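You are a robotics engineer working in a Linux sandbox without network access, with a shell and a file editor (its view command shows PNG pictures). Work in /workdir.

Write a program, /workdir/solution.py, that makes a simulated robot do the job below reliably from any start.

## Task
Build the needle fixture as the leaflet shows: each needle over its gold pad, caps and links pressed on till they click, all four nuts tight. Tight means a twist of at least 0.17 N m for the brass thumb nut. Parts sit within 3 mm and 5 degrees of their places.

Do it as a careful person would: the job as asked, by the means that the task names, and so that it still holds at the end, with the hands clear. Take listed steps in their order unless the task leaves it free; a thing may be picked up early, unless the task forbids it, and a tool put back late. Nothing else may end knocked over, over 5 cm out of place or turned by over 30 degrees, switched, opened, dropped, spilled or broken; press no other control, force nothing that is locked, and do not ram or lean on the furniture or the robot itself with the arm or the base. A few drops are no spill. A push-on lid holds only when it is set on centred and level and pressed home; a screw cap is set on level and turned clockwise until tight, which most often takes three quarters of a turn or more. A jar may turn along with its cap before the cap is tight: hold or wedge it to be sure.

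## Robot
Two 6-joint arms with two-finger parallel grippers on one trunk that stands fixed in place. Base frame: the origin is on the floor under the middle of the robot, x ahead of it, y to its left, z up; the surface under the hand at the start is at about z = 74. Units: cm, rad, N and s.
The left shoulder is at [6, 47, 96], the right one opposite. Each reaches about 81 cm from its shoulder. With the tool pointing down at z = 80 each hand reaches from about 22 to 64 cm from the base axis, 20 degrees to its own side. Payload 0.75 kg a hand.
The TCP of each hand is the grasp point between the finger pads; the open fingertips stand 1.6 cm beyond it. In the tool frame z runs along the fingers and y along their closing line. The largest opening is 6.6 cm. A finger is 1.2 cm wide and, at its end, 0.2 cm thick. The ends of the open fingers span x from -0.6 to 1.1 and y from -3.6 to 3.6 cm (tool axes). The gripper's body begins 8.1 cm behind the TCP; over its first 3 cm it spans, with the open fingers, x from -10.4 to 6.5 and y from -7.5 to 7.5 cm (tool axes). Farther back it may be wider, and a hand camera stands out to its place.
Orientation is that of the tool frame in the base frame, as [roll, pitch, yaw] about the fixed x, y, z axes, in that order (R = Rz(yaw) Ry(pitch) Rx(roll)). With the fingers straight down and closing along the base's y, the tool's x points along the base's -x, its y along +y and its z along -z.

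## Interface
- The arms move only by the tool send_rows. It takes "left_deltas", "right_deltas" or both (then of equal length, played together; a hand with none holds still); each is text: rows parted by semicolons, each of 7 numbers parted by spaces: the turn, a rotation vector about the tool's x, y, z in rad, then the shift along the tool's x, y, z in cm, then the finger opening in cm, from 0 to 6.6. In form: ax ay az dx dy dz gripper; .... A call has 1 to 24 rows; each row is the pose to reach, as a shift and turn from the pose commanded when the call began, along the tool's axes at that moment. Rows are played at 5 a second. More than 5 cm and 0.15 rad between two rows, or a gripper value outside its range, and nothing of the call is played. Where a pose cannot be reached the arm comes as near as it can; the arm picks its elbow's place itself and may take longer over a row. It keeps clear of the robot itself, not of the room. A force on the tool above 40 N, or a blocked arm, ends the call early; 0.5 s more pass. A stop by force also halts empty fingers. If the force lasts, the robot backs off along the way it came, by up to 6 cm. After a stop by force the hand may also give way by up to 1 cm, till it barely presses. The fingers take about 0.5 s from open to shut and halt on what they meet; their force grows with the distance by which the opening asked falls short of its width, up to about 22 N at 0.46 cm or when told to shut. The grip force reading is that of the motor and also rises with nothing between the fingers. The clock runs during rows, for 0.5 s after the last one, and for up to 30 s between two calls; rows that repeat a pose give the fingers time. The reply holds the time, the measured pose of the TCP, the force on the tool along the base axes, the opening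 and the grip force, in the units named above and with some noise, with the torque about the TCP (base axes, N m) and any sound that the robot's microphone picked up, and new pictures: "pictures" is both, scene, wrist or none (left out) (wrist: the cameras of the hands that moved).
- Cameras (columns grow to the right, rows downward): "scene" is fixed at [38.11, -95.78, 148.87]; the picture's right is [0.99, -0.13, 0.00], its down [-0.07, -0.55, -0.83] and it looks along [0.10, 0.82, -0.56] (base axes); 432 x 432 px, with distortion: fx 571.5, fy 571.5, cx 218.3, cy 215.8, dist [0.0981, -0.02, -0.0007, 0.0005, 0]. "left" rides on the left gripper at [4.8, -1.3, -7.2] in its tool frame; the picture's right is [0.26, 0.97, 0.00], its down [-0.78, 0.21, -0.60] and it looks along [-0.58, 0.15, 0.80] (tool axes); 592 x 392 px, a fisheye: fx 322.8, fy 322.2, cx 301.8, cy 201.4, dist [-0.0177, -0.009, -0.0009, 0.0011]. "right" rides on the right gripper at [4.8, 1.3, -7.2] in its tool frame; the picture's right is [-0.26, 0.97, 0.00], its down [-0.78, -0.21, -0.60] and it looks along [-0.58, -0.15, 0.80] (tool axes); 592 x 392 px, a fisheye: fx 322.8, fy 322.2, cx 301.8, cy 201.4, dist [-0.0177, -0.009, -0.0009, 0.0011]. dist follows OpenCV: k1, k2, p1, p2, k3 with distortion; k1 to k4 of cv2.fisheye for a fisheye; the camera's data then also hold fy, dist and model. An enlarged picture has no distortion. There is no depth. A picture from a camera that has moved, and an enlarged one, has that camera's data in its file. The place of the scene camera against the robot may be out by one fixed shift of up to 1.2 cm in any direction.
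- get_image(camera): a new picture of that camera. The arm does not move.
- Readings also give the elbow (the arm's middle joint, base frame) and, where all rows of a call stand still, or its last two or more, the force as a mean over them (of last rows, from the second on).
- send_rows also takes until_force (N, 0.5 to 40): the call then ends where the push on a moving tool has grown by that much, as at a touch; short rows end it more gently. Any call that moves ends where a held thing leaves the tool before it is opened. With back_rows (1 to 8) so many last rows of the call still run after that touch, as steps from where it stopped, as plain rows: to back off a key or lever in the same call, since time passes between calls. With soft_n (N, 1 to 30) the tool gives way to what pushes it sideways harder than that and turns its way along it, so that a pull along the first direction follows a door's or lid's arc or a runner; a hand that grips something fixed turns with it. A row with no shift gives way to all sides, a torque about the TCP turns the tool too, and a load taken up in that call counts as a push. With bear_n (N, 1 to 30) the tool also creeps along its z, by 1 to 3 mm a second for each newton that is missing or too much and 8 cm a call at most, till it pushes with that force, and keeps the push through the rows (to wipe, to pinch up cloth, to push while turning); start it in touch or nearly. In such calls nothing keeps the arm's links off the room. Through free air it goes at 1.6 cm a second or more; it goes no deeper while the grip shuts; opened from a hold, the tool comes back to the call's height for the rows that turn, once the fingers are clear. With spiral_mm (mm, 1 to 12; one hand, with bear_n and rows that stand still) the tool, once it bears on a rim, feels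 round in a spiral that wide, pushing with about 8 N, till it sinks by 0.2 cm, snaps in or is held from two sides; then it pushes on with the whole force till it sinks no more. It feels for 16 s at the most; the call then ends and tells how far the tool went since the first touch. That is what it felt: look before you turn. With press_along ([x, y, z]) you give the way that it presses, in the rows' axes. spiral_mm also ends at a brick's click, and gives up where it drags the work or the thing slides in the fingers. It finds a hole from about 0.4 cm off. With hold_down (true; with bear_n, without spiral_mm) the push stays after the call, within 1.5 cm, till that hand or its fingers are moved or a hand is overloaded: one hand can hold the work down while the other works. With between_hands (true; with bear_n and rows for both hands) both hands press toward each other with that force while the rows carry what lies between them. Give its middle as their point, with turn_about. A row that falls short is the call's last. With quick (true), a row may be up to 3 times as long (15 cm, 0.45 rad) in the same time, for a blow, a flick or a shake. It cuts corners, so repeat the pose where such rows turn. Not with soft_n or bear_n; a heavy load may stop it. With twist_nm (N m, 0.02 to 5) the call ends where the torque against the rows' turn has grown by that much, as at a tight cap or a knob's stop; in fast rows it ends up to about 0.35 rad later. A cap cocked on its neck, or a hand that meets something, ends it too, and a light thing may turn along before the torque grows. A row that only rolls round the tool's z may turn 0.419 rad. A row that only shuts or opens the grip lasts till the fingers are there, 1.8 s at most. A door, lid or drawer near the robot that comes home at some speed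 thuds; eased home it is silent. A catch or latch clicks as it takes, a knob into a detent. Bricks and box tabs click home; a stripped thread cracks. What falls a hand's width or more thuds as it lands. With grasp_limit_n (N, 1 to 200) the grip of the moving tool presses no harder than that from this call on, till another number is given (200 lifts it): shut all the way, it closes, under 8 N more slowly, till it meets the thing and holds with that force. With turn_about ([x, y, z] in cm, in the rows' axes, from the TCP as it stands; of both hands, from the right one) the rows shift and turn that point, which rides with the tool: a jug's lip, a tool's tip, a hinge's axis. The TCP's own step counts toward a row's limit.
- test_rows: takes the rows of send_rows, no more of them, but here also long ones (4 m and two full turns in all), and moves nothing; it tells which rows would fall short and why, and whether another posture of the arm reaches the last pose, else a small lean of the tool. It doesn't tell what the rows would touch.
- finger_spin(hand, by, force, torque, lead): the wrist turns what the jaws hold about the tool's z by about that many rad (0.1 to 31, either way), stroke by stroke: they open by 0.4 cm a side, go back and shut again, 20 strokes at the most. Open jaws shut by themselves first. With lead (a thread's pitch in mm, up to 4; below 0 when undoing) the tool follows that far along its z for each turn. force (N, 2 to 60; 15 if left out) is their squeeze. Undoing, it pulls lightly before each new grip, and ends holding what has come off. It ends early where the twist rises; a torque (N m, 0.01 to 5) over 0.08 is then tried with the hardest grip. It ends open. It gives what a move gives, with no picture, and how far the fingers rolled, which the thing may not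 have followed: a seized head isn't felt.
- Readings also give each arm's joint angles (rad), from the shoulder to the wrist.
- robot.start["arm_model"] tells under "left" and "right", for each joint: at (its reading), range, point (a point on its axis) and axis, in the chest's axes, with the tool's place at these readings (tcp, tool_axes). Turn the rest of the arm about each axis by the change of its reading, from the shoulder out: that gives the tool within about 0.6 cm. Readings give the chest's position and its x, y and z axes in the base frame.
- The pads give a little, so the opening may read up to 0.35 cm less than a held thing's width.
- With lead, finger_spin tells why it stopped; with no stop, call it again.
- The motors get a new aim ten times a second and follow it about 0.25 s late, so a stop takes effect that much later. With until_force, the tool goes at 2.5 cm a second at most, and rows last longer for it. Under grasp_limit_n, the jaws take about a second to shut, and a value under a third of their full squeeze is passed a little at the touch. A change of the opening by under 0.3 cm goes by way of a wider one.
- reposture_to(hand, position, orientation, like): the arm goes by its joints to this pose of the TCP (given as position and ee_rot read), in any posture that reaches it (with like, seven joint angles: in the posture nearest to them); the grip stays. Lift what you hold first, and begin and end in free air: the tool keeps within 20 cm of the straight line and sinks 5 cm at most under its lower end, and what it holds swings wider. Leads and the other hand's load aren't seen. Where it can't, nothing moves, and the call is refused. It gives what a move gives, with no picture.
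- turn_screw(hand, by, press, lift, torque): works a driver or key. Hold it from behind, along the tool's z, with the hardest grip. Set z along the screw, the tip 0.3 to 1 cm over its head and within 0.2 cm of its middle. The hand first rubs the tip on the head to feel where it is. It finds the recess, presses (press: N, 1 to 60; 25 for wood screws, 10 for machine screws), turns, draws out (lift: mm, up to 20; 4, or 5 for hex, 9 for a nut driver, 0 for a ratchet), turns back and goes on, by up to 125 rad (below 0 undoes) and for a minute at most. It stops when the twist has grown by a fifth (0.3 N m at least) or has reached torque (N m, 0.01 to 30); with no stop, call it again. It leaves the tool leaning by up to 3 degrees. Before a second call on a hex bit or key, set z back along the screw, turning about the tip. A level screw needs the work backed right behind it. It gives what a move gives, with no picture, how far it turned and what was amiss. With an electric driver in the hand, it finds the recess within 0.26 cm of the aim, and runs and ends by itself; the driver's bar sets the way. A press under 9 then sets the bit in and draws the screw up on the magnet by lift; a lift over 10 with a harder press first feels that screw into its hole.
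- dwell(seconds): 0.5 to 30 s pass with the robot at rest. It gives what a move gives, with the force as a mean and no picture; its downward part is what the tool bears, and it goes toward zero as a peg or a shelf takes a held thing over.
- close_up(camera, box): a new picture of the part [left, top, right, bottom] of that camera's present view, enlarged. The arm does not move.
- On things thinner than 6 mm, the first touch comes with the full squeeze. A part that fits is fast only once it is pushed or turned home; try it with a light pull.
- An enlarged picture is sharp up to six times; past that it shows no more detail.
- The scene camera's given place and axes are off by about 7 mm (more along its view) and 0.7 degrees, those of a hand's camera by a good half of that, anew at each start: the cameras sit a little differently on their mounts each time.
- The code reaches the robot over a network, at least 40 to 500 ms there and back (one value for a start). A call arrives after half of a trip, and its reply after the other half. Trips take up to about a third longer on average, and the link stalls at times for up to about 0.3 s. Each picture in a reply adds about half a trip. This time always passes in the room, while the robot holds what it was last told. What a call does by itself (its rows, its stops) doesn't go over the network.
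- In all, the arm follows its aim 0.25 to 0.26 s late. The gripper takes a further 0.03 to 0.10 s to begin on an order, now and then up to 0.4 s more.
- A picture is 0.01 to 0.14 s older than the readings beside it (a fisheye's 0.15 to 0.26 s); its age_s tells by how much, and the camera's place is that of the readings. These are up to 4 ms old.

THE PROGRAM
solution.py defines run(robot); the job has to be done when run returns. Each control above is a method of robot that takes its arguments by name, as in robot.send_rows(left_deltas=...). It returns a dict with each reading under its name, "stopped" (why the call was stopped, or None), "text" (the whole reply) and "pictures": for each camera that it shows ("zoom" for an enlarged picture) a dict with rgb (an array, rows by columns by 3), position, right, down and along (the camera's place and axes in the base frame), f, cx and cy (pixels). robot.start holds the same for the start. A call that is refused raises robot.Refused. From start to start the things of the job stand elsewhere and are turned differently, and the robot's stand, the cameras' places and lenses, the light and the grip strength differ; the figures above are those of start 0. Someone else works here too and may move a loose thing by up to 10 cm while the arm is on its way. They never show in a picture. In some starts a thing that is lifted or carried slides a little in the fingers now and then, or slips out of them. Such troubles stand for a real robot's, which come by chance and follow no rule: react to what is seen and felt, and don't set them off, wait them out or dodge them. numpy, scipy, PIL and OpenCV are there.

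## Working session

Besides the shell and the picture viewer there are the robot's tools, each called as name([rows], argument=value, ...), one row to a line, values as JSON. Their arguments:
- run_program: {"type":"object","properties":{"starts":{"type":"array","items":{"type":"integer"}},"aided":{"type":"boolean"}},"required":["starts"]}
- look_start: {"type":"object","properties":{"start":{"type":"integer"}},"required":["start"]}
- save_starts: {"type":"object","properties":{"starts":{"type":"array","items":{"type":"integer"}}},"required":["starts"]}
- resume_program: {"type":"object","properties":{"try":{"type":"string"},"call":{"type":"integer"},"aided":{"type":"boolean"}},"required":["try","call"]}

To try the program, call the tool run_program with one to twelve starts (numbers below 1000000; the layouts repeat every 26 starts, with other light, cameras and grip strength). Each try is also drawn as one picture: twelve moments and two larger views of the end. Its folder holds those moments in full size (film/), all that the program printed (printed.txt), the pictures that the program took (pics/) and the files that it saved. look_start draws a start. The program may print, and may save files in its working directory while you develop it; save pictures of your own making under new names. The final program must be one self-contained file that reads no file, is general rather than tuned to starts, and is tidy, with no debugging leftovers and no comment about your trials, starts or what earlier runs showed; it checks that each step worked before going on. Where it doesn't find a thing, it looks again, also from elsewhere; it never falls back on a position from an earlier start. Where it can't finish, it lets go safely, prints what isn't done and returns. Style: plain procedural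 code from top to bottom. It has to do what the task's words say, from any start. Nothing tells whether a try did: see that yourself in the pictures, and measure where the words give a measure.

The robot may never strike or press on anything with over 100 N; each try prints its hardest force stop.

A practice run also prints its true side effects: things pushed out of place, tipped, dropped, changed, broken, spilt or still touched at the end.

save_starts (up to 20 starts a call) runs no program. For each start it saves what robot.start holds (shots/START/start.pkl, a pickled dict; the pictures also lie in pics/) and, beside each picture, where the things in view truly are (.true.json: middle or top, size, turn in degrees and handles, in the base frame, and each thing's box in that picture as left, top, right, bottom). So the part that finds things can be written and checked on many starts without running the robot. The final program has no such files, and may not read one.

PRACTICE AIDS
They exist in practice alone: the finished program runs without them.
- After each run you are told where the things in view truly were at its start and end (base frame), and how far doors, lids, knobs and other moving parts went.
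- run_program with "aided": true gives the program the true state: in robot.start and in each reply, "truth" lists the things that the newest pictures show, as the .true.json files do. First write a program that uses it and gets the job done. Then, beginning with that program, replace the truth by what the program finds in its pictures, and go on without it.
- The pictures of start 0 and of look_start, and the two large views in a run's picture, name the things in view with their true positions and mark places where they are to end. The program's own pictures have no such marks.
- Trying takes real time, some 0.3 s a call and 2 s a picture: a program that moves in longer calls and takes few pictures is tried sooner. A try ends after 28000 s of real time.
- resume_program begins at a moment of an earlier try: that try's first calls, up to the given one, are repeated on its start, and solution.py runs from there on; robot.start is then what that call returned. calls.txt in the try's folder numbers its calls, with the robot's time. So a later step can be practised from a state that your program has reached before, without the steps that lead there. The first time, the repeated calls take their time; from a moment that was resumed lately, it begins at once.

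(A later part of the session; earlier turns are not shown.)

```bash
cd /workdir/src; cat 60_plan.py 70_carry.py
```

```text
# ---------------------------------------------------------------- choosing grips and places

@cache
def grips_for(kind):
    """All the ways to hold a kind of part, in its axes; swivel is an axis about which the pads leave it free."""
    grips = []
    for touch, (across, past), (wide, high), turns, most, rolls, skews, cost in GRIPS[kind.split()[-1]]:
        leans = np.arange(-int(most / 0.15), int(most / 0.15) + 1) * 0.15
        for turn, lean, roll, (tilt, twist, shift), spare in product(turns, leans, rolls, skews, (1.6, 0.8)):
            side, hand = frame(touch, rot([roll, 0, 0])), hand_frame((0, 0, 0), turn, lean) @ frame((across, 0, past))
            width = wide * abs(np.cos(roll)) + high * abs(np.sin(roll))
            span = width + 0.6 * abs(tilt) + 2.0 * abs(twist)
            extra = 0.8 * (spare < 1) + 5 * (abs(lean) > 0.46 and cost < 5) + np.abs([tilt, twist, shift]) @ [20, 26, 4]
            approach = side @ frame(R=rot([tilt * np.cos(turn), tilt * np.sin(turn), twist])) @ hand @ frame((0, shift, 0))
            grips.append((side @ hand, approach, touch, (0, 0, "arm" in kind and width > 1.5),
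                          width, span, min(OPEN, span + spare + 2 * abs(shift)), 0.45 - 0.5 * abs(tilt), cost + extra))
    return np.array(grips, dtype=[("frame", float, (4, 4)), ("approach", float, (4, 4)), ("touch", float, 3), ("swivel", float, 3)]
                    + [(name, float) for name in ("width", "span", "opening", "give", "cost")])


def off_table(tips, grips):
    """The fingertips' frames raised so that the open fingers clear the table, and the cost of so shallow a grip."""
    drop = 0.5 * np.abs(tips[..., 2, 0]) + (grips["opening"] / 2 + 0.18) * np.abs(tips[..., 2, 1])
    lift = np.maximum(0, TABLE + 0.12 + drop - tips[..., 2, 3])
    tips = tips.copy()
    tips[..., 2, 3] += lift
    return tips, np.where(lift < grips["give"], 3 * lift, np.inf)


@cache
def hand_points():
    """Points on the fingers and then on the body, and how each moves along y with the width held and with the opening."""
    (low, high), upper = np.array(FINGER_HULLS[0]).reshape(2, 4, 3), np.array(FINGER_HULLS[1]).reshape(2, 4, 3)
    finger = np.concatenate([low + t * (high[[0, 2, 1, 3]] - low) for t in (0, 0.15, 0.3, 0.5, 0.75, 1)]
                            + [upper.mean(axis=0)[[0, 2, 1, 3]]])
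    outer = np.tile([0, 0, 0.5, 0.5], 7)
    still = np.zeros(len(HAND_BODY))
    return (np.r_[finger, finger * [1, -1, 1], HAND_BODY], np.r_[0.5 - outer, outer - 0.5, still], np.r_[outer, -outer, still])


def steep_enough(tips):
    """Whether the hand may lean so; further when the fingertips are well above the table."""
    return tips[..., 2, 2] < np.where(tips[..., 2, 3] > TABLE + 4.5, -0.4, -0.6)


def hand_costs(arm, tips, grips, layers):
    """How awkward each of some fingertip frames is: leaning, near the joints' stops or near things; inf if it won't do."""
    shape = tips.shape[:-2]
    tips, grips = tips.reshape(-1, 4, 4), np.broadcast_to(grips, shape).ravel()
    costs = np.full(len(tips), np.inf)
    rows = np.nonzero(steep_enough(tips))[0]
    margin = margin_of(arm, rough_joints(arm, tips[rows]))
    rows, margin = rows[margin > 0], margin[margin > 0]
    points, by_width, by_opening = hand_points()
    fingers, body = slice(-len(HAND_BODY)), slice(-len(HAND_BODY), None)
    for first in range(0, len(rows), 2000):
        some, slack = rows[first:first + 2000], margin[first:first + 2000]
        local = np.tile(points, (len(some), 1, 1))
        local[..., 1] += grips["width"][some, None] * by_width + grips["opening"][some, None] * by_opening
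        world = local @ tips[some, :3, :3].transpose(0, 2, 1) + tips[some, None, :3, 3]
        tops = layers[cells_of(world)]
        tops[:, body, 0] = tops[:, body, 2].clip(1.0)
        depth = (tops - (world[..., 2:] - TABLE)).clip(0)
        hazard = depth[:, body, 3] / LEVELS[-1]
        cost = (depth.max(axis=1).clip(0, 0.5)[:, 1:3] @ [4, 1.2] + 3 * np.tanh(depth[:, fingers, 3].sum(axis=1) / 12)
                + 55 * hazard.max(axis=1) + hazard.sum(axis=1)
                + 5 * (1 + tips[some, 2, 2]) + 6 * np.maximum(0, 0.2 - slack) + 500 * np.maximum(0, 0.03 - slack))
        costs[some] = np.where(depth[..., 0].max(axis=1) > 0.1, np.inf, cost)
    return costs.reshape(shape)


def clutter_near(bench, point):
    """The clutter's heights; what a part at point lies on or beside can't be high."""
    near = np.linalg.norm(map_points(0)[..., :2] - point[:2], axis=2) < 3.5
    return np.where(near, bench["clutter"].clip(0, 2.0), bench["clutter"])


def room_for(bench, part):
    things = on_base(bench, bench["plate"]) + shapes_of(others_than(bench, part))
    return obstacles(things, clutter_near(bench, place_of(part)))


def pick_costs(bench, arm, part, layers):
    """The cost of taking a part with each of its grips; those like one that has missed cost more."""
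    grips = grips_for(part["kind"])
    tips, shallow = off_table(part["pose"] @ grips["approach"], grips)
    costs = hand_costs(arm, tips, grips, layers) + grips["cost"] + shallow
    for tip in bench["missed"]:
        costs += 5 * np.exp(-((tips - tip)[:, :3] ** 2 @ [3, 3, 3, 0.5]).sum(axis=1))
    return costs


def turns_of(kind):
    period = SHAPES[kind]["period"] or np.pi / 12
    return np.array([frame(R=rot_z(turn)) for turn in np.arange(0, 2 * np.pi - 1e-3, period)])


def site_costs(bench, arm, step, grips, plate):
    """The cost of fitting a part, held with each of the grips, at each of the turns at which it fits."""
    kind, goal, _ = step
    tips = (plate @ flat_frame(*goal) @ turns_of(kind))[:, None] @ grips["frame"]
    costs = hand_costs(arm, tips, grips, obstacles(on_base(bench, plate), bench["clutter"])) + 8 * (1 + tips[..., 2, 2])
    roll = -arm["sign"] * rough_joints(arm, tips)[..., 5]
    return costs + (3 * np.maximum(0, roll + 0.3) if kind == "nut" else 0.1 * np.abs(roll))


def fitting_costs(bench, arm, step, plate):
    """The same for all the grips of a part, at the best turn."""
    grips = grips_for(step[0])
    costs = np.full(len(grips), np.inf)
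    costs[grips["cost"] < 5] = site_costs(bench, arm, step, grips[grips["cost"] < 5], plate).min(axis=0)
    return costs


def direct_way(bench, part, step):
    """The cost, the arm and the grip with which a part is best taken and fitted in one go; no grip if that is too awkward."""
    layers, ways, easiest = room_for(bench, part), [], np.inf
    for arm in bench["arms"]:
        costs = pick_costs(bench, arm, part, layers)
        easiest = min(easiest, costs.min())
        costs += fitting_costs(bench, arm, step, bench["plate"])
        ways.append((costs.min(), arm, grips_for(part["kind"])[costs.argmin()]))
    cost, arm, grip = min(ways, key=lambda way: way[0])
    return cost, arm, grip if cost < max(11, easiest + 5) else None


def free_places(bench, arm, part, rest, outcome):
    """Random poses in which a part could be let go, those in which it then ends, and how cramped or near the edge each is."""
    shape = SHAPES[part["kind"]]
    used = heights(on_base(bench, bench["plate"]) + shapes_of(others_than(bench, part))) > 0
    room = cv2.distanceTransform((bench["free"] & ~used & ~bench["reserved"]).astype(np.uint8), cv2.DIST_L2, 5) * CELL
    reach = np.linalg.norm(map_points(0)[..., :2] - arm["points"][1, :2], axis=2)
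    spots = map_points(0)[(room > 1.0) & (reach < 70) & (map_points(0)[..., 0] < bench["first plate"][0, 3] + 9)]
    if not len(spots):
        return np.zeros((0, 4, 4)), np.zeros((0, 4, 4)), np.zeros(0)
    places = np.tile(np.eye(4), (8000, 1, 1))
    places[:, :3, 3] = RANDOM.choice(spots, len(places))
    places[:, :3, :3] = Rotation.from_rotvec(RANDOM.uniform(-np.pi, np.pi, (len(places), 1)) * [0, 0, 1]).as_matrix()
    start, end = resting(shape, rest), resting(shape, outcome)
    start[:2, 3] = end[:2, 3]
    rows, columns = cells_of(apply(end, body_of(shape, 1.2)) @ places[:, :3, :3].transpose(0, 2, 1) + places[:, None, :3, 3])
    gaps, inward = room[rows, columns].min(axis=1), (rows.min(axis=1) - bench["front edge"]) * CELL
    cramped = 1.5 * np.maximum(0, 2.0 - gaps) + 0.5 * np.maximum(0, 5.0 - inward)
    chosen = np.nonzero(gaps > 0.7)[0][:700]
    return places[chosen] @ start, places[chosen] @ end, cramped[chosen]


def fewer(costs, count):
    """The indices of some of the cheapest of the finite costs, chosen with a little chance."""
    order = np.argsort(costs + RANDOM.uniform(0, 2.5, len(costs)))[:count]
    return order[np.isfinite(costs[order])]


def onward_costs(bench, step, poses, layers, upright):
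    """The cost of going on from each pose: of fitting the part from there, or else of standing it up."""
    grips = grips_for(step[0])
    site = apply(bench["planned plate"], step[1][:3])
    worker = nearest_arm(bench, site)
    costs = 25 + 0.5 * np.abs(np.linalg.norm(poses[:, :2, 3] - worker["points"][1, :2], axis=1) - 45)
    for arm in bench["arms"]:
        after = fitting_costs(bench, arm, step, bench["planned plate"]) if upright else np.where(
            grips["frame"][:, 2, 2] < -0.65, 8.0, np.inf)
        down = np.min(poses[:1, 2, :3] @ grips["frame"][:, :3, 2].T, axis=0) < -0.6
        some = fewer(np.where(down, after + grips["cost"], np.inf), 50)
        if len(some):
            tips, shallow = off_table(poses[:, None] @ grips["approach"][some], grips[some])
            then = hand_costs(arm, tips, grips[some], layers) + shallow + (after + grips["cost"])[some]
            costs = np.minimum(costs, then.min(axis=1))
    return costs


def tipping(tips):
    """Whether one finger lies so far over the other that it tips a part over as the hand draws away."""
    return np.abs(tips[..., 2, 1]) > 0.72


def drawn_aside(tips):
    """The fingertips' frames drawn level toward the lower finger's side."""
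    aside = tips.copy()
    aside[..., :2, 3] -= 5 * tips[..., :2, 1] * tips[..., 2:3, 1]
    return aside


def ways_down(kind):
    """The rests in which a part may be let go, each with the rest that it then falls or is tipped into, and a cost."""
    upright, lying = SHAPES[kind]["rests"][0], 2.04 if kind == "cap" else QUARTER
    rests = [(upright, 0), ((np.pi, 0, 0), 80)] + [((0, 0.6, 0), 8)] * (kind == "cap")
    for side in (-1, 1):
        rests.append(((side * lying, 0.07 * ("arm" in kind), 0), 40))
        if "link" in kind or not SHAPES[kind]["period"]:
            rests.append(((0, side * lying, 0), 40 if "link" in kind else 25))
    ways = [(rest, rest, cost) for rest, cost in rests]
    if "arm" in kind:
        ways += [((0.7, -0.1, 0), upright, 8), ((-0.7, -0.1, 0), upright, 8), ((0, -1.3, 0), upright, 19)]
    return sorted(ways, key=lambda way: way[2])


def best_put(bench, arm, part, grips, costs):
    """The cost, the grip and the pose with which a part is best set down on its way to the base."""
    shape, step = SHAPES[part["kind"]], next(step for step in STEPS[len(bench["fitted"]):] + STEPS if step[0] == part["kind"])
    layers = obstacles(on_base(bench, bench["plate"]) + shapes_of(others_than(bench, part)), bench["clutter"])
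    strict = layers.copy()
    strict[..., 0] = np.maximum(layers[..., 2], widened((bench["clutter"] + 1.5) * ~bench["free"], 1.2) - 0.4)
    best = (np.inf, None, None)
    for rest, outcome, extra in ways_down(part["kind"]):
        tips, tipped = resting(shape, rest) @ grips["frame"], rest[0] != outcome[0]
        suited = tipping(tips) & (grips["touch"][:, 0] == 0) if tipped else ~tipping(tips)
        some = fewer(np.where(steep_enough(tips) & suited, costs, np.inf), 20)
        if not len(some) or costs[some].min() + extra > best[0] - 3:
            continue
        poses, ends, cramped = free_places(bench, arm, part, rest, outcome)
        tips = poses[:, None] @ grips["frame"][some]
        totals = hand_costs(arm, tips, grips[some], strict if tipped else layers) + costs[some] + cramped[:, None]
        if tipped:
            totals += hand_costs(arm, drawn_aside(tips), grips[some], strict) + cramped[:, None]
        able = np.isfinite(totals).any(axis=1)
        if able.any():
            poses, ends, totals = poses[able], ends[able], totals[able]
            far = np.linalg.norm(poses[:, :2, 3] - place_of(part)[:2], axis=1)
            totals += (onward_costs(bench, step, ends, layers, extra < 20) + extra + 0.02 * far)[:, None]
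            i, j = np.unravel_index(totals.argmin(), totals.shape)
            best = min(best, (totals[i, j], grips[some[j]], poses[i]), key=lambda way: way[0])
    return best


def relay_way(bench, part):
    """The cost, the arm and the grip with which a part is best taken to a better place, if need be with a tight squeeze."""
    layers, ways = room_for(bench, part), []
    for _ in range(3):
        for arm in bench["arms"]:
            cost, grip, _ = best_put(bench, arm, part, grips_for(part["kind"]), pick_costs(bench, arm, part, layers))
            ways.append((cost, arm, grip))
        if any(grip is not None for _, _, grip in ways):
            break
        layers[..., 0] = -widened(-layers[..., 0], CELL)
    return min(ways, key=lambda way: way[0])


# ---------------------------------------------------------------- taking and setting down

def backed(tip, distance):
    return tip @ frame((0, 0, -distance))


def miss_of(arm, tip):
    return (tip - true_tip(arm))[:3, 3]


def set_grip(robot, arm, opening):
    """Opens or shuts the fingers gently, with the arm at rest."""
    for _ in range(3):
        grips = np.linspace(arm["width"], opening, int(abs(opening - arm["width"]) / 0.6) + 2)[1:].tolist() + [opening]
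        if not send(robot, arm, np.zeros((len(grips), 6)), np.clip(grips, 0, OPEN)):
            return
    raise RuntimeError("the fingers were stopped")


def vantage(arm, tip, back, shift):
    """A place behind tip from which the camera sees what lies there."""
    places = [tip @ frame((share * shift, 0, -back)) for share in (1, 0.5, 0)]
    return next((place for place in places if margin_of(arm, joints_for(arm, place)) > -0.05), places[-1])


def holding(arm):
    return arm["held"] is not None and arm["width"] > max(0.15, arm["held"]["grip"]["width"] - 0.7)


def held_part(arm):
    return dict(arm["held"], pose=true_tip(arm) @ arm["held"]["pose"])


def between_pads(grip, pose):
    """The pose nearest to this one that a part can have between the shut fingers."""
    nominal = inv(grip["frame"])[:3, :3]
    axes = np.array([[0, 1, 0], nominal @ grip["swivel"]])
    pitch, swivel = axes * (rot_vector(pose[:3, :3] @ nominal.T) @ np.linalg.pinv(axes))[:, None]
    touch = np.clip(apply(pose, grip["touch"]), [-9, -0.07, -9], [9, 0.07, 9])
    return frame(touch, rot(pitch) @ rot(swivel) @ nominal) @ frame(-grip["touch"])


def close_on(robot, arm, tip, grip):
    """Comes down along the fingers to tip and shuts them; backs off and tells if that went wrong."""
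    glide(robot, arm, backed(tip, 1.8), 0.8, grip["opening"])
    glide(robot, arm, shifted(tip, miss_of(arm, backed(tip, 1.8)) * [0.5, 0.5, 0]), 0.5)
    note("  at grip", (miss_of(arm, tip) @ tip[:3, :3]).round(2))  #D
    if miss_of(arm, tip) @ tip[:3, 2] < 0.45:
        set_grip(robot, arm, 0.0)
        note("  shut %.2f of %.2f" % (arm["width"], grip["width"]))  #D
        if max(0.15, grip["width"] - 0.55) < arm["width"] < grip["span"] + 0.35:
            return True
        set_grip(robot, arm, grip["opening"])
    glide(robot, arm, backed(true_tip(arm), 4.0))
    return False


def let_go(robot, arm, opening):
    arm["held"] = None
    set_grip(robot, arm, opening)
    glide(robot, arm, backed(true_tip(arm), 3.0), 1.0)


def take(robot, bench, arm, part, grip):
    """Looks at a part from over it, grips it and lifts it."""
    kind, shape, planned = part["kind"], SHAPES[part["kind"]], part["pose"] @ grip["approach"]
    TAG[0] = "take " + kind  #D
    note("take", kind, arm["side"], place_of(part).round(1), "lean %.0f" % np.degrees(np.pi - lean_of(planned)), "x %.1f w %.2f span %.2f cost %.1f" % (grip["touch"][0], grip["width"], grip["span"], grip["cost"]))  #D
    call_on(robot, bench, arm)
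    bench["missed"].append(planned)
    behind = apply(inv(grip["approach"]), body_of(shape))[:, 0].max()
    move_over(robot, arm, vantage(arm, planned, 8.0, max(0.0, behind - 2.5)), OPEN)
    view = dict(look_at(robot, arm, part, 1.8), least=0.6)
    loose = "arm" in kind or over_plate(bench["plate"], place_of(part))
    guesses = [shifted(part["pose"], [x, y, 0]) for x, y in ((0, 0), (0.7, 0), (-0.7, 0), (0, 0.7), (0, -0.7))]
    pose = make_out([view], kind, guesses, 0.3, *((0.1, 0.02) if loose else ()))
    merit = merit_of([view], kind, pose)
    LOG[view["n"]]["fit"] = (kind, pose)  #D
    note("  seen #%d %.2f" % (view["n"], merit), (place_of(dict(part, pose=pose)) - place_of(part)).round(2), np.degrees(rot_vector(pose[:3, :3] @ part["pose"][:3, :3].T)).round(1))  #D
    if merit < np.clip(part.get("weakest", 1.0) - 0.7 - 0.6 * planned[2, 2], 0.3, 0.48) or ("arm" in kind and wrong_way_up(view, shape, pose)):
        lose(bench, part)
        raise RuntimeError("the %s doesn't lie as it did" % kind)
    part["pose"] = pose
    tip = off_table(pose @ grip["approach"], grip)[0]
    glide(robot, arm, backed(tip, 6.0))
    if not close_on(robot, arm, tip, grip):
        part["misses"] = part.get("misses", 0) + 1
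        if part["misses"] == 2:
            bench["tried"] += [(kind, place_of(part))] * (merit < SURE)
            lose(bench, part)
        raise RuntimeError("the fingers didn't get hold of the %s" % kind)
    held = between_pads(grip, inv(true_tip(arm)) @ pose)
    held[1, 3] -= apply(held, grip["touch"])[1]
    arm["held"] = {"kind": kind, "pose": held, "grip": grip}
    bench["parts"] = others_than(bench, part)
    glide(robot, arm, raised(true_tip(arm), 2.5), 1.0)
    if not holding(arm):
        raise RuntimeError("the %s slipped out" % kind)
    bench["missed"].pop()


def check_held(arm, view):
    """Measures where the held part sits in the fingers, and whether it has slid; gives the share of its edges that show."""
    if not holding(arm):
        raise RuntimeError("the %s slipped out" % arm["held"]["kind"])
    shape, before, grip = SHAPES[arm["held"]["kind"]], arm["held"]["pose"], arm["held"]["grip"]
    own = dict(seen_from(view, inv(arm["tip"])), least=0.25)
    cuts = cuts_around([own], shape, before, 1.0, np.clip(110 / radius_of(shape), 20, 45))
    axes = np.array([[0, 1, 0], before[:3, :3] @ grip["swivel"]])
    motions = np.r_[np.eye(6)[:3], np.c_[np.cross(axes, before[:3, :3] @ (middle_of(shape) - grip["touch"])), axes]]
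    fits = []
    for slide, spread, doubt in SLIDES:
        search = np.array(spread)[:, None] * motions
        rough = hunt(cuts, shape, shifted(before, [0, 0, slide]), search)
        pose = between_pads(grip, fit(cuts, shape, rough, rough, 2 * search))
        slid = abs(apply(pose - before, grip["touch"])[2])
        fits.append((rate(cuts, shape, pose)[0] - doubt - 0.15 * slid, pose))
    share, pose = max(fits, key=lambda item: item[0])
    LOG[view["n"]]["fit"] = (arm["held"]["kind"], view["frame"] @ arm["tip"] @ pose)  #D
    note("  in hand #%d" % view["n"], np.array([f[0] for f in fits]).round(2), "w %.2f" % arm["width"], np.r_[(apply(pose, grip["touch"]) - apply(inv(grip["frame"]), grip["touch"])).round(2), np.degrees(rot_vector(pose[:3, :3] @ grip["frame"][:3, :3])).round(1)])  #D
    if share > 0.35:
        arm["held"]["pose"] = pose
    return share


def laying(arm, pose):
    """The fingertips' frame that lays the held part at pose, or as near to that as the hand may lean."""
    held = arm["held"]
    tip = pose @ inv(held["pose"])
    if steep_enough(tip):
        return tip
    tip = pose @ held["grip"]["frame"]
    return raised(tip, TABLE - apply(tip @ held["pose"], body_of(SHAPES[held["kind"]]))[:, 2].min())


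def set_down(robot, bench, arm):
    """Sets what the arm holds on a free place of the table, and tips it over there if it is to be righted."""
    kind, grip = arm["held"]["kind"], arm["held"]["grip"]
    TAG[0] = "put " + kind  #D
    way = best_put(bench, arm, held_part(arm), np.array([grip]), np.zeros(1))
    pose = way[2]
    if pose is None:
        raise RuntimeError("no room to set the %s down" % kind)
    note("put", kind, pose[:3, 3].round(1), "lean %.0f cost %.1f" % (np.degrees(lean_of(pose)), way[0]))  #D
    move_over(robot, arm, raised(laying(arm, pose), 3.0))
    check_held(arm, look_at(robot, arm, held_part(arm), 1.0))
    tip = laying(arm, pose)
    glide(robot, arm, raised(tip, -0.05), 0.5)
    note("  down", miss_of(arm, tip).round(2))  #D
    if miss_of(arm, tip)[2] < -0.8:
        bench["reserved"] = bench["reserved"] | (heights(shapes_of([held_part(arm)])) > 0)
        raise RuntimeError("something lies where the %s was to go" % kind)
    part = {"kind": kind, "pose": shifted(pose, -miss_of(arm, tip) * [1, 1, 0])}
    bench["parts"].append(part)
    if lean_of(pose) > 0.2:
        lose(bench, part)
    if tipping(pose @ grip["frame"]):
        arm["held"] = None
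        set_grip(robot, arm, grip["width"] + 0.5)
        glide(robot, arm, drawn_aside(tip), 0.3)
    else:
        let_go(robot, arm, min(grip["opening"], arm["width"] + 1.6))


def free_hands(robot, bench):
    """Sets down what a hand still holds, or notes where it was lost."""
    for arm in bench["arms"]:
        if arm["held"]:
            set_grip(robot, arm, 0.0)
        if holding(arm):
            set_down(robot, bench, arm)
        elif arm["held"]:
            lose(bench, held_part(arm))
            arm["held"] = None


def relay(robot, bench, part):
    """Takes a part to a place from which it is easier to go on."""
    part = lying_on(bench, part) or part
    cost, arm, grip = relay_way(bench, part)
    note("relay cost %.1f" % cost)  #D
    if grip is None:
        lose(bench, part)
        raise RuntimeError("no way to move the %s" % part["kind"])
    take(robot, bench, arm, part, grip)
    set_down(robot, bench, arm)
```

```bash
cd /workdir/src; cat 55_map.py 57_stock.py 90_run.py
```

```text
# ---------------------------------------------------------------- a map of the table

def map_points(z, step=1):
    x, y = np.mgrid[0:MAP_SIZE[0]:step, 0:MAP_SIZE[1]:step] * CELL + MAP_LOW[:, None, None]
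    return np.dstack([x, y, np.full(x.shape, z)])


def cells_of(points):
    cells = np.clip(np.round((points[..., :2] - MAP_LOW) / CELL).astype(int), 0, np.subtract(MAP_SIZE, 1))
    return cells[..., 0], cells[..., 1]


def widened(layer, distance):
    size = 2 * int(round(distance / CELL)) + 1
    return cv2.dilate(layer.astype(np.float32), cv2.getStructuringElement(cv2.MORPH_ELLIPSE, (size, size)))


def table_colour(views, plate):
    """The table's colour for one camera, taken from round the base."""
    corners = plate_corners(plate, 3.0, TABLE - PLATE_TOP)
    ring = np.concatenate([line(a, b, 0.5)[:, :3] for a, b in zip(corners, np.roll(corners, 1, axis=0))])
    colours = []
    for view in views:
        pixels = project(view, ring)
        colours.append(sample(view["rgb"], pixels[None])[0][shown(view, pixels)])
    colours = np.log(np.concatenate(colours) + 10.0)
    grey = np.ptp(colours, axis=1) < 0.2
    colours = colours[grey] if grey.sum() > 20 else colours
    return np.median(colours[colours[:, 1] >= np.percentile(colours[:, 1], 40)], axis=0)


def bare_table(view, colour):
    """The pixels that show the table: wide, smooth stretches of its colour."""
    level = np.log(softened(view, 0.7 + view["f"] / 900) + 10) - colour
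    slope = np.hypot(cv2.Sobel(level, -1, 1, 0), cv2.Sobel(level, -1, 0, 1)).max(axis=2) / 8 * view["f"] / 34
    bare = (np.ptp(level, axis=2) < 0.1) & (np.abs(level[..., 1] + 0.05) < 0.42) & (slope < 0.35) & (view["clear"] > 0.015)
    _, labels, stats, _ = cv2.connectedComponentsWithStats(bare.astype(np.uint8), connectivity=4)
    return (bare & (stats[labels, cv2.CC_STAT_AREA] > (0.2 * view["f"]) ** 2)).astype(np.uint8)


def note_heights(bench, view, colour):
    """Strikes from the map whatever the view looks through on its way to the bare table; gives the bare pixels."""
    bare = bare_table(view, colour)
    for level, z in zip(bench["solid"], LEVELS):
        points = map_points(TABLE + z, 2)[level]
        if len(points):
            pixels = np.clip(project(view, points), 0, np.subtract(bare.shape[::-1], 1)).astype(int)
            level[level] = bare[pixels[:, 1], pixels[:, 0]] == 0
    return bare


def note_table(bench, view, colour):
    """The same for a view from above, which also tells where the table is free."""
    pixels = project(view, map_points(TABLE).reshape(-1, 3)).reshape(MAP_SIZE + (2,))
    bench["free"] |= sample(note_heights(bench, view, colour), pixels) > 0


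def heights(things):
    """How high some shapes, each at its pose, stand over each cell of the table."""
    layer = np.zeros(MAP_SIZE, np.float32)
    for shape, pose in things:
        points = apply(pose, body_of(shape, 0.18))
        np.maximum.at(layer, cells_of(points), np.maximum(points[:, 2] - TABLE, 0.05))
    return layer


def shapes_of(parts):
    return [(SHAPES[part["kind"]], part["pose"]) for part in parts]


def on_base(bench, plate):
    """The base and what is fitted to it, were it at plate."""
    return [(BASE, plate)] + [(SHAPES[part["kind"]], plate @ part["goal"]) for part in bench["fitted"]]


def note_clutter(bench):
    """Notes where things that are no part of the job stand, and how high they may be."""
    bench["free"] |= widened(heights(on_base(bench, bench["plate"]) + shapes_of(bench["parts"])) > 0, 1.2) > 0
    _, labels, stats, _ = cv2.connectedComponentsWithStats((~bench["free"]).astype(np.uint8))
    bench["free"] |= stats[labels, cv2.CC_STAT_AREA] < 1.5 / CELL ** 2
    top = cv2.resize(np.cumprod(bench["solid"], axis=0).sum(axis=0).astype(np.float32), MAP_SIZE[::-1])
    bench["front edge"] = np.argmax(bench["free"].sum(axis=1) > 30 / CELL) + int(1.5 / CELL)
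    top[:bench["front edge"]] = 0
    bench["clutter"] = top * ~bench["free"]


def obstacles(things, clutter):
    """Height maps of what the hand must not touch, should keep off, had better keep off, and might touch."""
    layer = heights(things)
    layer[:int((OWN_STAND - MAP_LOW[0]) / CELL)] = 10
    layers = np.dstack([layer, widened(layer, 0.5), widened(layer, 1.2), cv2.GaussianBlur(widened(clutter, 0.5), (0, 0), 2)])
    return np.where(layers > 0, layers, [-0.4, -1, -1, -1]).astype(np.float32)


# ---------------------------------------------------------------- the loose parts

def place_of(part):
    return apply(part["pose"], middle_of(SHAPES[part["kind"]]))


def box_round(centre, radius):
    return np.asarray(centre) + radius * np.r_[np.eye(3), -np.eye(3)]


def look_at(robot, arm, part, extra):
    return look(robot, arm, box_round(place_of(part), radius_of(SHAPES[part["kind"]]) + extra))


def over_plate(plate, points, extra=0.0):
    return (np.abs(apply(inv(plate), points)[..., :2]) < PLATE_HALF + extra).all(axis=-1)


def others_than(bench, part):
    return [other for other in bench["parts"] if other is not part]


def lacking(bench, kind):
    return sum(part["kind"] == kind for part in bench["parts"] + bench["fitted"]) < SHAPES[kind]["count"]


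def taken(bench, kind, pose):
    """Whether a known part fills the room of one at pose, or has its ring where an arm's would be; some lie on others."""
    known = [(part["kind"], part["pose"]) for part in bench["parts"]]
    known += [(part["kind"], bench["plate"] @ part["goal"]) for part in bench["fitted"]]
    core = apply(pose, core_of(SHAPES[kind]))
    for other, T in known:
        if ("arm" in kind and other in WIDE) or ("arm" in other and kind in WIDE) or (kind, other) == ("board", "nest"):
            continue
        if "arm" in kind and np.linalg.norm((T - pose)[:2, 3]) < 1.2:
            return True
        if (cKDTree(apply(T, body_of(SHAPES[other]))).query(core)[0] < 0.4).mean() > 0.4:
            return True
    return False


def views_of(views, centre, radius):
    """The views that show most of a ball, the nearest to straight above it first."""
    def fault(view):
        way = view["frame"][:3, 3] - centre
        return 3 * (1 - shown(view, project(view, box_round(centre, radius))).mean()) - way[2] / np.linalg.norm(way)
    return [view for view in sorted(views, key=fault) if fault(view) < 0.2]


def hemmed_in(bench, kind, pose):
    """The doubt about a part with no bare table round it; only the needle arms have a rack to lie on."""
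    if "arm" in kind:
        return 0.0
    around = circle(0, 0, 0, radius_of(SHAPES[kind]) + 1.0)[:, :3] + apply(pose, middle_of(SHAPES[kind]))
    return 0.6 * max(0.0, 0.45 - (bench["free"][cells_of(around)] | over_plate(bench["plate"], around)).mean())


def examine(bench, views, kind, guess, rolls):
    """A part fitted to the views near guess, with its merit and that of the view in which it shows least."""
    if "arm" in kind:
        pose = make_out_arm(views, kind, guess, rolls)
        merits = [merit_of([view], kind, pose) for view in views]
        doubt = 0.08 * (len(views) == 1)
    else:
        depth = 0.8 if over_plate(bench["plate"], apply(guess, middle_of(SHAPES[kind]))) else 0.05
        groups = [views] if depth > 0.5 else [[view] for view in views]
        poses = [make_out(group, kind, [guess], 0.3, depth, depth / 10) for group in groups]
        merits = [merit_of(group, kind, pose) for group, pose in zip(groups, poses)]
        pose = poses[np.argmax(merits)]
        doubt = hemmed_in(bench, kind, pose)
    return {"kind": kind, "pose": pose, "merit": 0.68 * max(merits) + 0.32 * min(merits) - doubt, "weakest": min(merits)}


def examine_askew(bench, views, kind, guess):
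    """The same for a part that is propped on something at a slant."""
    pose = make_out_askew(views, kind, guess)
    merits = [merit_of([view], kind, pose) for view in views]
    return {"kind": kind, "pose": pose, "merit": np.mean(merits) - hemmed_in(bench, kind, pose) - 0.04, "weakest": min(merits)}


def odds(bench, find):
    """A find's merit, with more if it lies where the table was bare and less if that place has come to nothing."""
    core = apply(find["pose"], core_of(SHAPES[find["kind"]]))
    bare = (bench["free"][cells_of(core)] & ~over_plate(bench["plate"], core)).mean()
    near = max(1.5, radius_of(SHAPES[find["kind"]]))
    tries = sum(kind == find["kind"] and np.linalg.norm(place_of(find) - place) < near for kind, place in bench["tried"])
    drab = SHAPES[find["kind"]]["colour"] in ("black", "steel", "white")
    return find["merit"] + (0.08 if drab else 0.15) * bare - 0.05 * tries


def inspect(robot, bench, part):
    """The part as two close views show it, in whichever way it rests."""
    kind, centre = part["kind"], place_of(part)
    arm, views = call_on(robot, bench, nearest_arm(bench, centre)), []
    for lean, roll in ((0.0, 0.3), (0.35, -0.35), (0.2, 0.0)):
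        if len(views) < 2 and view_from(robot, arm, centre, 23, 0.3, lean, 0.0, roll):
            views.append(look_at(robot, arm, part, 2.0))
    if not views:
        return part
    finds = [examine(bench, views, kind, part["pose"], 4)]
    if finds[0]["merit"] < SURE and "arm" not in kind:
        for rest in SHAPES[kind]["rests"]:
            spots = sorted(spot(views[0], SHAPES[kind], rest, centre, 1.5), key=lambda item: -item[0])
            finds += [examine(bench, views, kind, pose, 4) for _, pose in spots[:1]]
        best = max(finds, key=lambda find: find["merit"])
        if FAINT - 0.1 < best["merit"] < SURE and len(views) == 2:
            finds.append(examine_askew(bench, views, kind, best["pose"]))
    return max(finds, key=lambda find: find["merit"])


def candidates(bench, views, kind, rest, anywhere):
    """The best places for a part that rests so, each fitted to its view and to one more."""
    shape, finds, tried = SHAPES[kind], [], []
    spots = [(score - hemmed_in(bench, kind, pose), pose, view) for view in views
             for score, pose in spot(view, shape, rest, view["target"], 11)]
    for score, pose, view in sorted(spots, key=lambda item: -item[0]):
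        centre = apply(pose, middle_of(shape))
        enough = sum(find["merit"] > SURE + 0.1 for find in finds) >= shape["count"]
        if enough or score < 0.4 or len(tried) >= shape["count"] + (11 if anywhere else 4):
            break
        if (all(np.linalg.norm((centre - other)[:2]) > 0.3 * radius_of(shape) + 0.7 for other in tried)
                and (anywhere or not over_plate(bench["plate"], centre, -1.0)) and not taken(bench, kind, pose)):
            tried.append(centre)
            second = views_of([other for other in views if other is not view], centre, 0.8 * radius_of(shape))[:1]
            finds.append(examine(bench, [view] + second, kind, pose, 1 if lean_of(pose) < 1 else 2))
    return finds


def take_stock(robot, bench, views, kind, anywhere):
    """Adds the parts of a kind that the views show, the likeliest rest first; gives what is still in doubt after a closer look."""
    finds, doubts = [], []
    for rest in SHAPES[kind]["rests"] + [None]:
        if rest and lacking(bench, kind):
            finds = sorted(finds + candidates(bench, views, kind, rest, anywhere), key=lambda find: -odds(bench, find))
        while finds and odds(bench, finds[0]) > (LIKELY if rest else FAINT) and lacking(bench, kind) and len(doubts) < 5:
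            find = closer = finds.pop(0)
            if taken(bench, kind, find["pose"]):
                continue
            if find["merit"] < SURE or "arm" in kind:
                closer = inspect(robot, bench, find)
                note("inspect %s %.2f -> %.2f odds %.2f" % (kind, find["merit"], closer["merit"], odds(bench, closer)), place_of(closer).round(1), "lean %.0f" % np.degrees(lean_of(closer["pose"])))  #D
            if odds(bench, closer) > FOUND and not taken(bench, kind, closer["pose"]):
                bench["parts"].append(closer)
            else:
                doubts.append(dict(closer if closer["merit"] > find["merit"] - 0.1 else find,
                                   merit=(find["merit"] + closer["merit"]) / 2))
    return doubts


def survey(robot, bench, targets, kinds, turn=0.0, anywhere=False):
    """Looks down on each target, maps the table there and looks for what is lacking of these kinds; gives the doubts."""
    TAG[0] = "survey"  #D
    views = []
    for target in targets:
        arm = call_on(robot, bench, nearest_arm(bench, target))
        view = look_down(robot, arm, target, turn)
        if view is not None:
            note_table(bench, view, arm["table"])
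            note_heights(bench, look(robot, arm), arm["table"])
            views.append(view)
    TAG[0] = "inspect"  #D
    doubts = [find for kind in kinds for find in take_stock(robot, bench, views, kind, anywhere)]
    note_clutter(bench)
    return doubts


def search(robot, bench, kind, needed=False):
    """Looks for a part where it was last seen, round there and all over the table; if it is needed, a faint one will do."""
    everywhere = apply(bench["first plate"], np.c_[SURVEY, np.zeros(len(SURVEY))])
    rounds = [(everywhere, 0.4, LIKELY)] + [(everywhere + [4, -5, 0], -0.4, FAINT)] * needed
    if kind in bench["last seen"]:
        last = bench["last seen"][kind]
        rounds = [(last + [[0, -4, 0], [0, 4, 0]], 0.0, FOUND),
                  (last + [[8, 8, 0], [8, -8, 0], [-8, -8, 0], [-8, 8, 0]], 0.5, FOUND)] + rounds
    known, doubts = len(bench["parts"]), []
    for targets, turn, least in rounds:
        note("search", kind, len(targets))  #D
        doubts += [find for find in survey(robot, bench, targets, [kind], turn, True) if not taken(bench, kind, find["pose"])]
        doubts.sort(key=lambda find: -odds(bench, find))
        if len(bench["parts"]) == known and doubts and odds(bench, doubts[0]) > least:
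            bench["parts"].append(doubts[0])
            bench["tried"].append((kind, place_of(doubts[0])))
            note("  doubtful %.2f" % doubts[0]["merit"], place_of(doubts[0]).round(1))  #D
        if len(bench["parts"]) > known:
            return True
    return False


def lose(bench, part):
    """Strikes off a part that isn't where it was thought to be, so that it is looked for next."""
    bench["parts"] = others_than(bench, part)
    bench["last seen"][part["kind"]] = place_of(part)
    bench["lost"].append(part["kind"])


def lying_on(bench, part):
    """A part that lies on this one, or None."""
    mine = heights(shapes_of([part]))
    for other in others_than(bench, part):
        if "arm" in other["kind"] and place_of(other)[2] > place_of(part)[2]:
            if ((heights(shapes_of([other])) > 0) & (mine > 0)).sum() > 3:
                return other
    return None


# ---------------------------------------------------------------- the job

def get_ready(robot, bench):
    """Measures the fingers and the arms, finds the base and takes stock of the parts."""
    arms = bench["arms"]
    measured = [measure_fingers(arm, start_view(robot, arm)) for arm in arms]
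    views = [scene_view(robot.start["pictures"]["scene"])] + [start_view(robot, arm) for arm in arms]
    for arm in arms:
        take_command(robot, arm, joints_for(arm, home_of(arm)))
    plate = find_plate(views + [scene_view(robot.get_image(camera="scene")["pictures"]["scene"])], AHEAD)
    ahead = AHEAD if plate is None else plate[:3, 3]
    for arm, done in zip(arms, measured):
        for turn in (0.0, 0.4, -0.4):
            if not done and view_from(robot, call_on(robot, bench, arm), ahead + [-8, 16 * arm["sign"], 0], 22, 0.4, 0, turn):
                done = measure_fingers(arm, look(robot, arm))
                note("fingers again", done)  #D
    find_base(robot, bench, arms[0], ahead)
    for arm in arms:
        views = calibrate(robot, bench, call_on(robot, bench, arm), arm is arms[0], 7)
        note("calibrated", arm["side"], len(views), bench["plate"][:2, 3].round(1))  #D
        if len(views) < 3:
            raise LookupError("the %s camera doesn't make out the base" % arm["side"])
        arm["table"] = table_colour(views, bench["plate"])
    bench["first plate"] = bench["plate"].copy()
    survey(robot, bench, apply(bench["plate"], np.c_[SURVEY, np.zeros(len(SURVEY))]), SHAPES)
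    note("stock", *["%s:%.2f" % (part["kind"].replace(" ", "_"), part["merit"]) for part in bench["parts"]])  #D
    for kind in SHAPES:
        if lacking(bench, kind):
            search(robot, bench, kind)
    snapshot(bench)  #D


def go_on(robot, bench):
    """Does the one thing that is most pressing."""
    free_hands(robot, bench)
    if bench["base lost"]:
        find_base(robot, bench, nearest_arm(bench, bench["plate"][:3, 3]), bench["plate"][:3, 3])
    elif bench["lost"]:
        search(robot, bench, bench["lost"].pop())
    elif out_of_reach(bench, bench["plate"]) > (0.6 if len(bench["fitted"]) > 2 else 0.0) and not fits_from_afar(bench):
        bring_base(robot, bench)
    elif bench["placed"]:
        secure(robot, bench)
    else:
        fit_next(robot, bench)


def build(robot, bench):
    """Goes through the leaflet, trying again after each mishap as long as there is progress."""
    idle = 0
    while len(bench["fitted"]) < len(STEPS) and idle < (30 if len(bench["fitted"]) > 2 else 50):
        done = len(bench["fitted"])
        checkpoint(bench)  #D
        try:
            go_on(robot, bench)
        except (RuntimeError, ValueError, robot.Refused) as trouble:
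            print("Trying again:", trouble)
            if "force" in str(trouble):
                bench["missed"] += bench["missed"][-1:] * 3
                idle += 3
            note("TROUBLE", trouble, traceback.format_exc() if isinstance(trouble, ValueError) else "")  #D
        idle = 0 if len(bench["fitted"]) > done else idle + 1


def stand_clear(robot, bench):
    """Lets go of whatever is held and takes both hands away."""
    for _ in range(3):
        try:
            free_hands(robot, bench)
            send_home(robot, bench["arms"])
            return
        except (RuntimeError, ValueError, robot.Refused) as trouble:
            print("Trying again:", trouble)


def run(robot):
    cv2.setNumThreads(1)
    bench = {
        "arms": [new_arm(robot, side) for side in ("right", "left")],
        "parts": [], "fitted": [], "lost": [], "last seen": {}, "missed": [], "tried": [], "placed": None, "refits": 0,
        "plate": None,
        "free": np.zeros(MAP_SIZE, bool), "reserved": np.zeros(MAP_SIZE, bool),
        "solid": np.ones((len(LEVELS), MAP_SIZE[0] // 2, MAP_SIZE[1] // 2), bool),
    }
    BENCH.append(bench)  #D
    for arm in bench["arms"]:
        take_reply(arm, robot.start)
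    try:
        get_ready(robot, bench)
        build(robot, bench)
    except (LookupError, RuntimeError, ValueError, robot.Refused) as trouble:
        print("Stopped:", trouble)
        note("STOPPED", traceback.format_exc())  #D
    stand_clear(robot, bench)
    left = [part["kind"] + " (in place, but not felt to be fast)" for part in bench["fitted"] if not part["fast"]]
    left += [kind for kind, _, _ in STEPS[len(bench["fitted"]):]]
    print("Not done: " + ", ".join(left) if left else "The fixture is built.")
```

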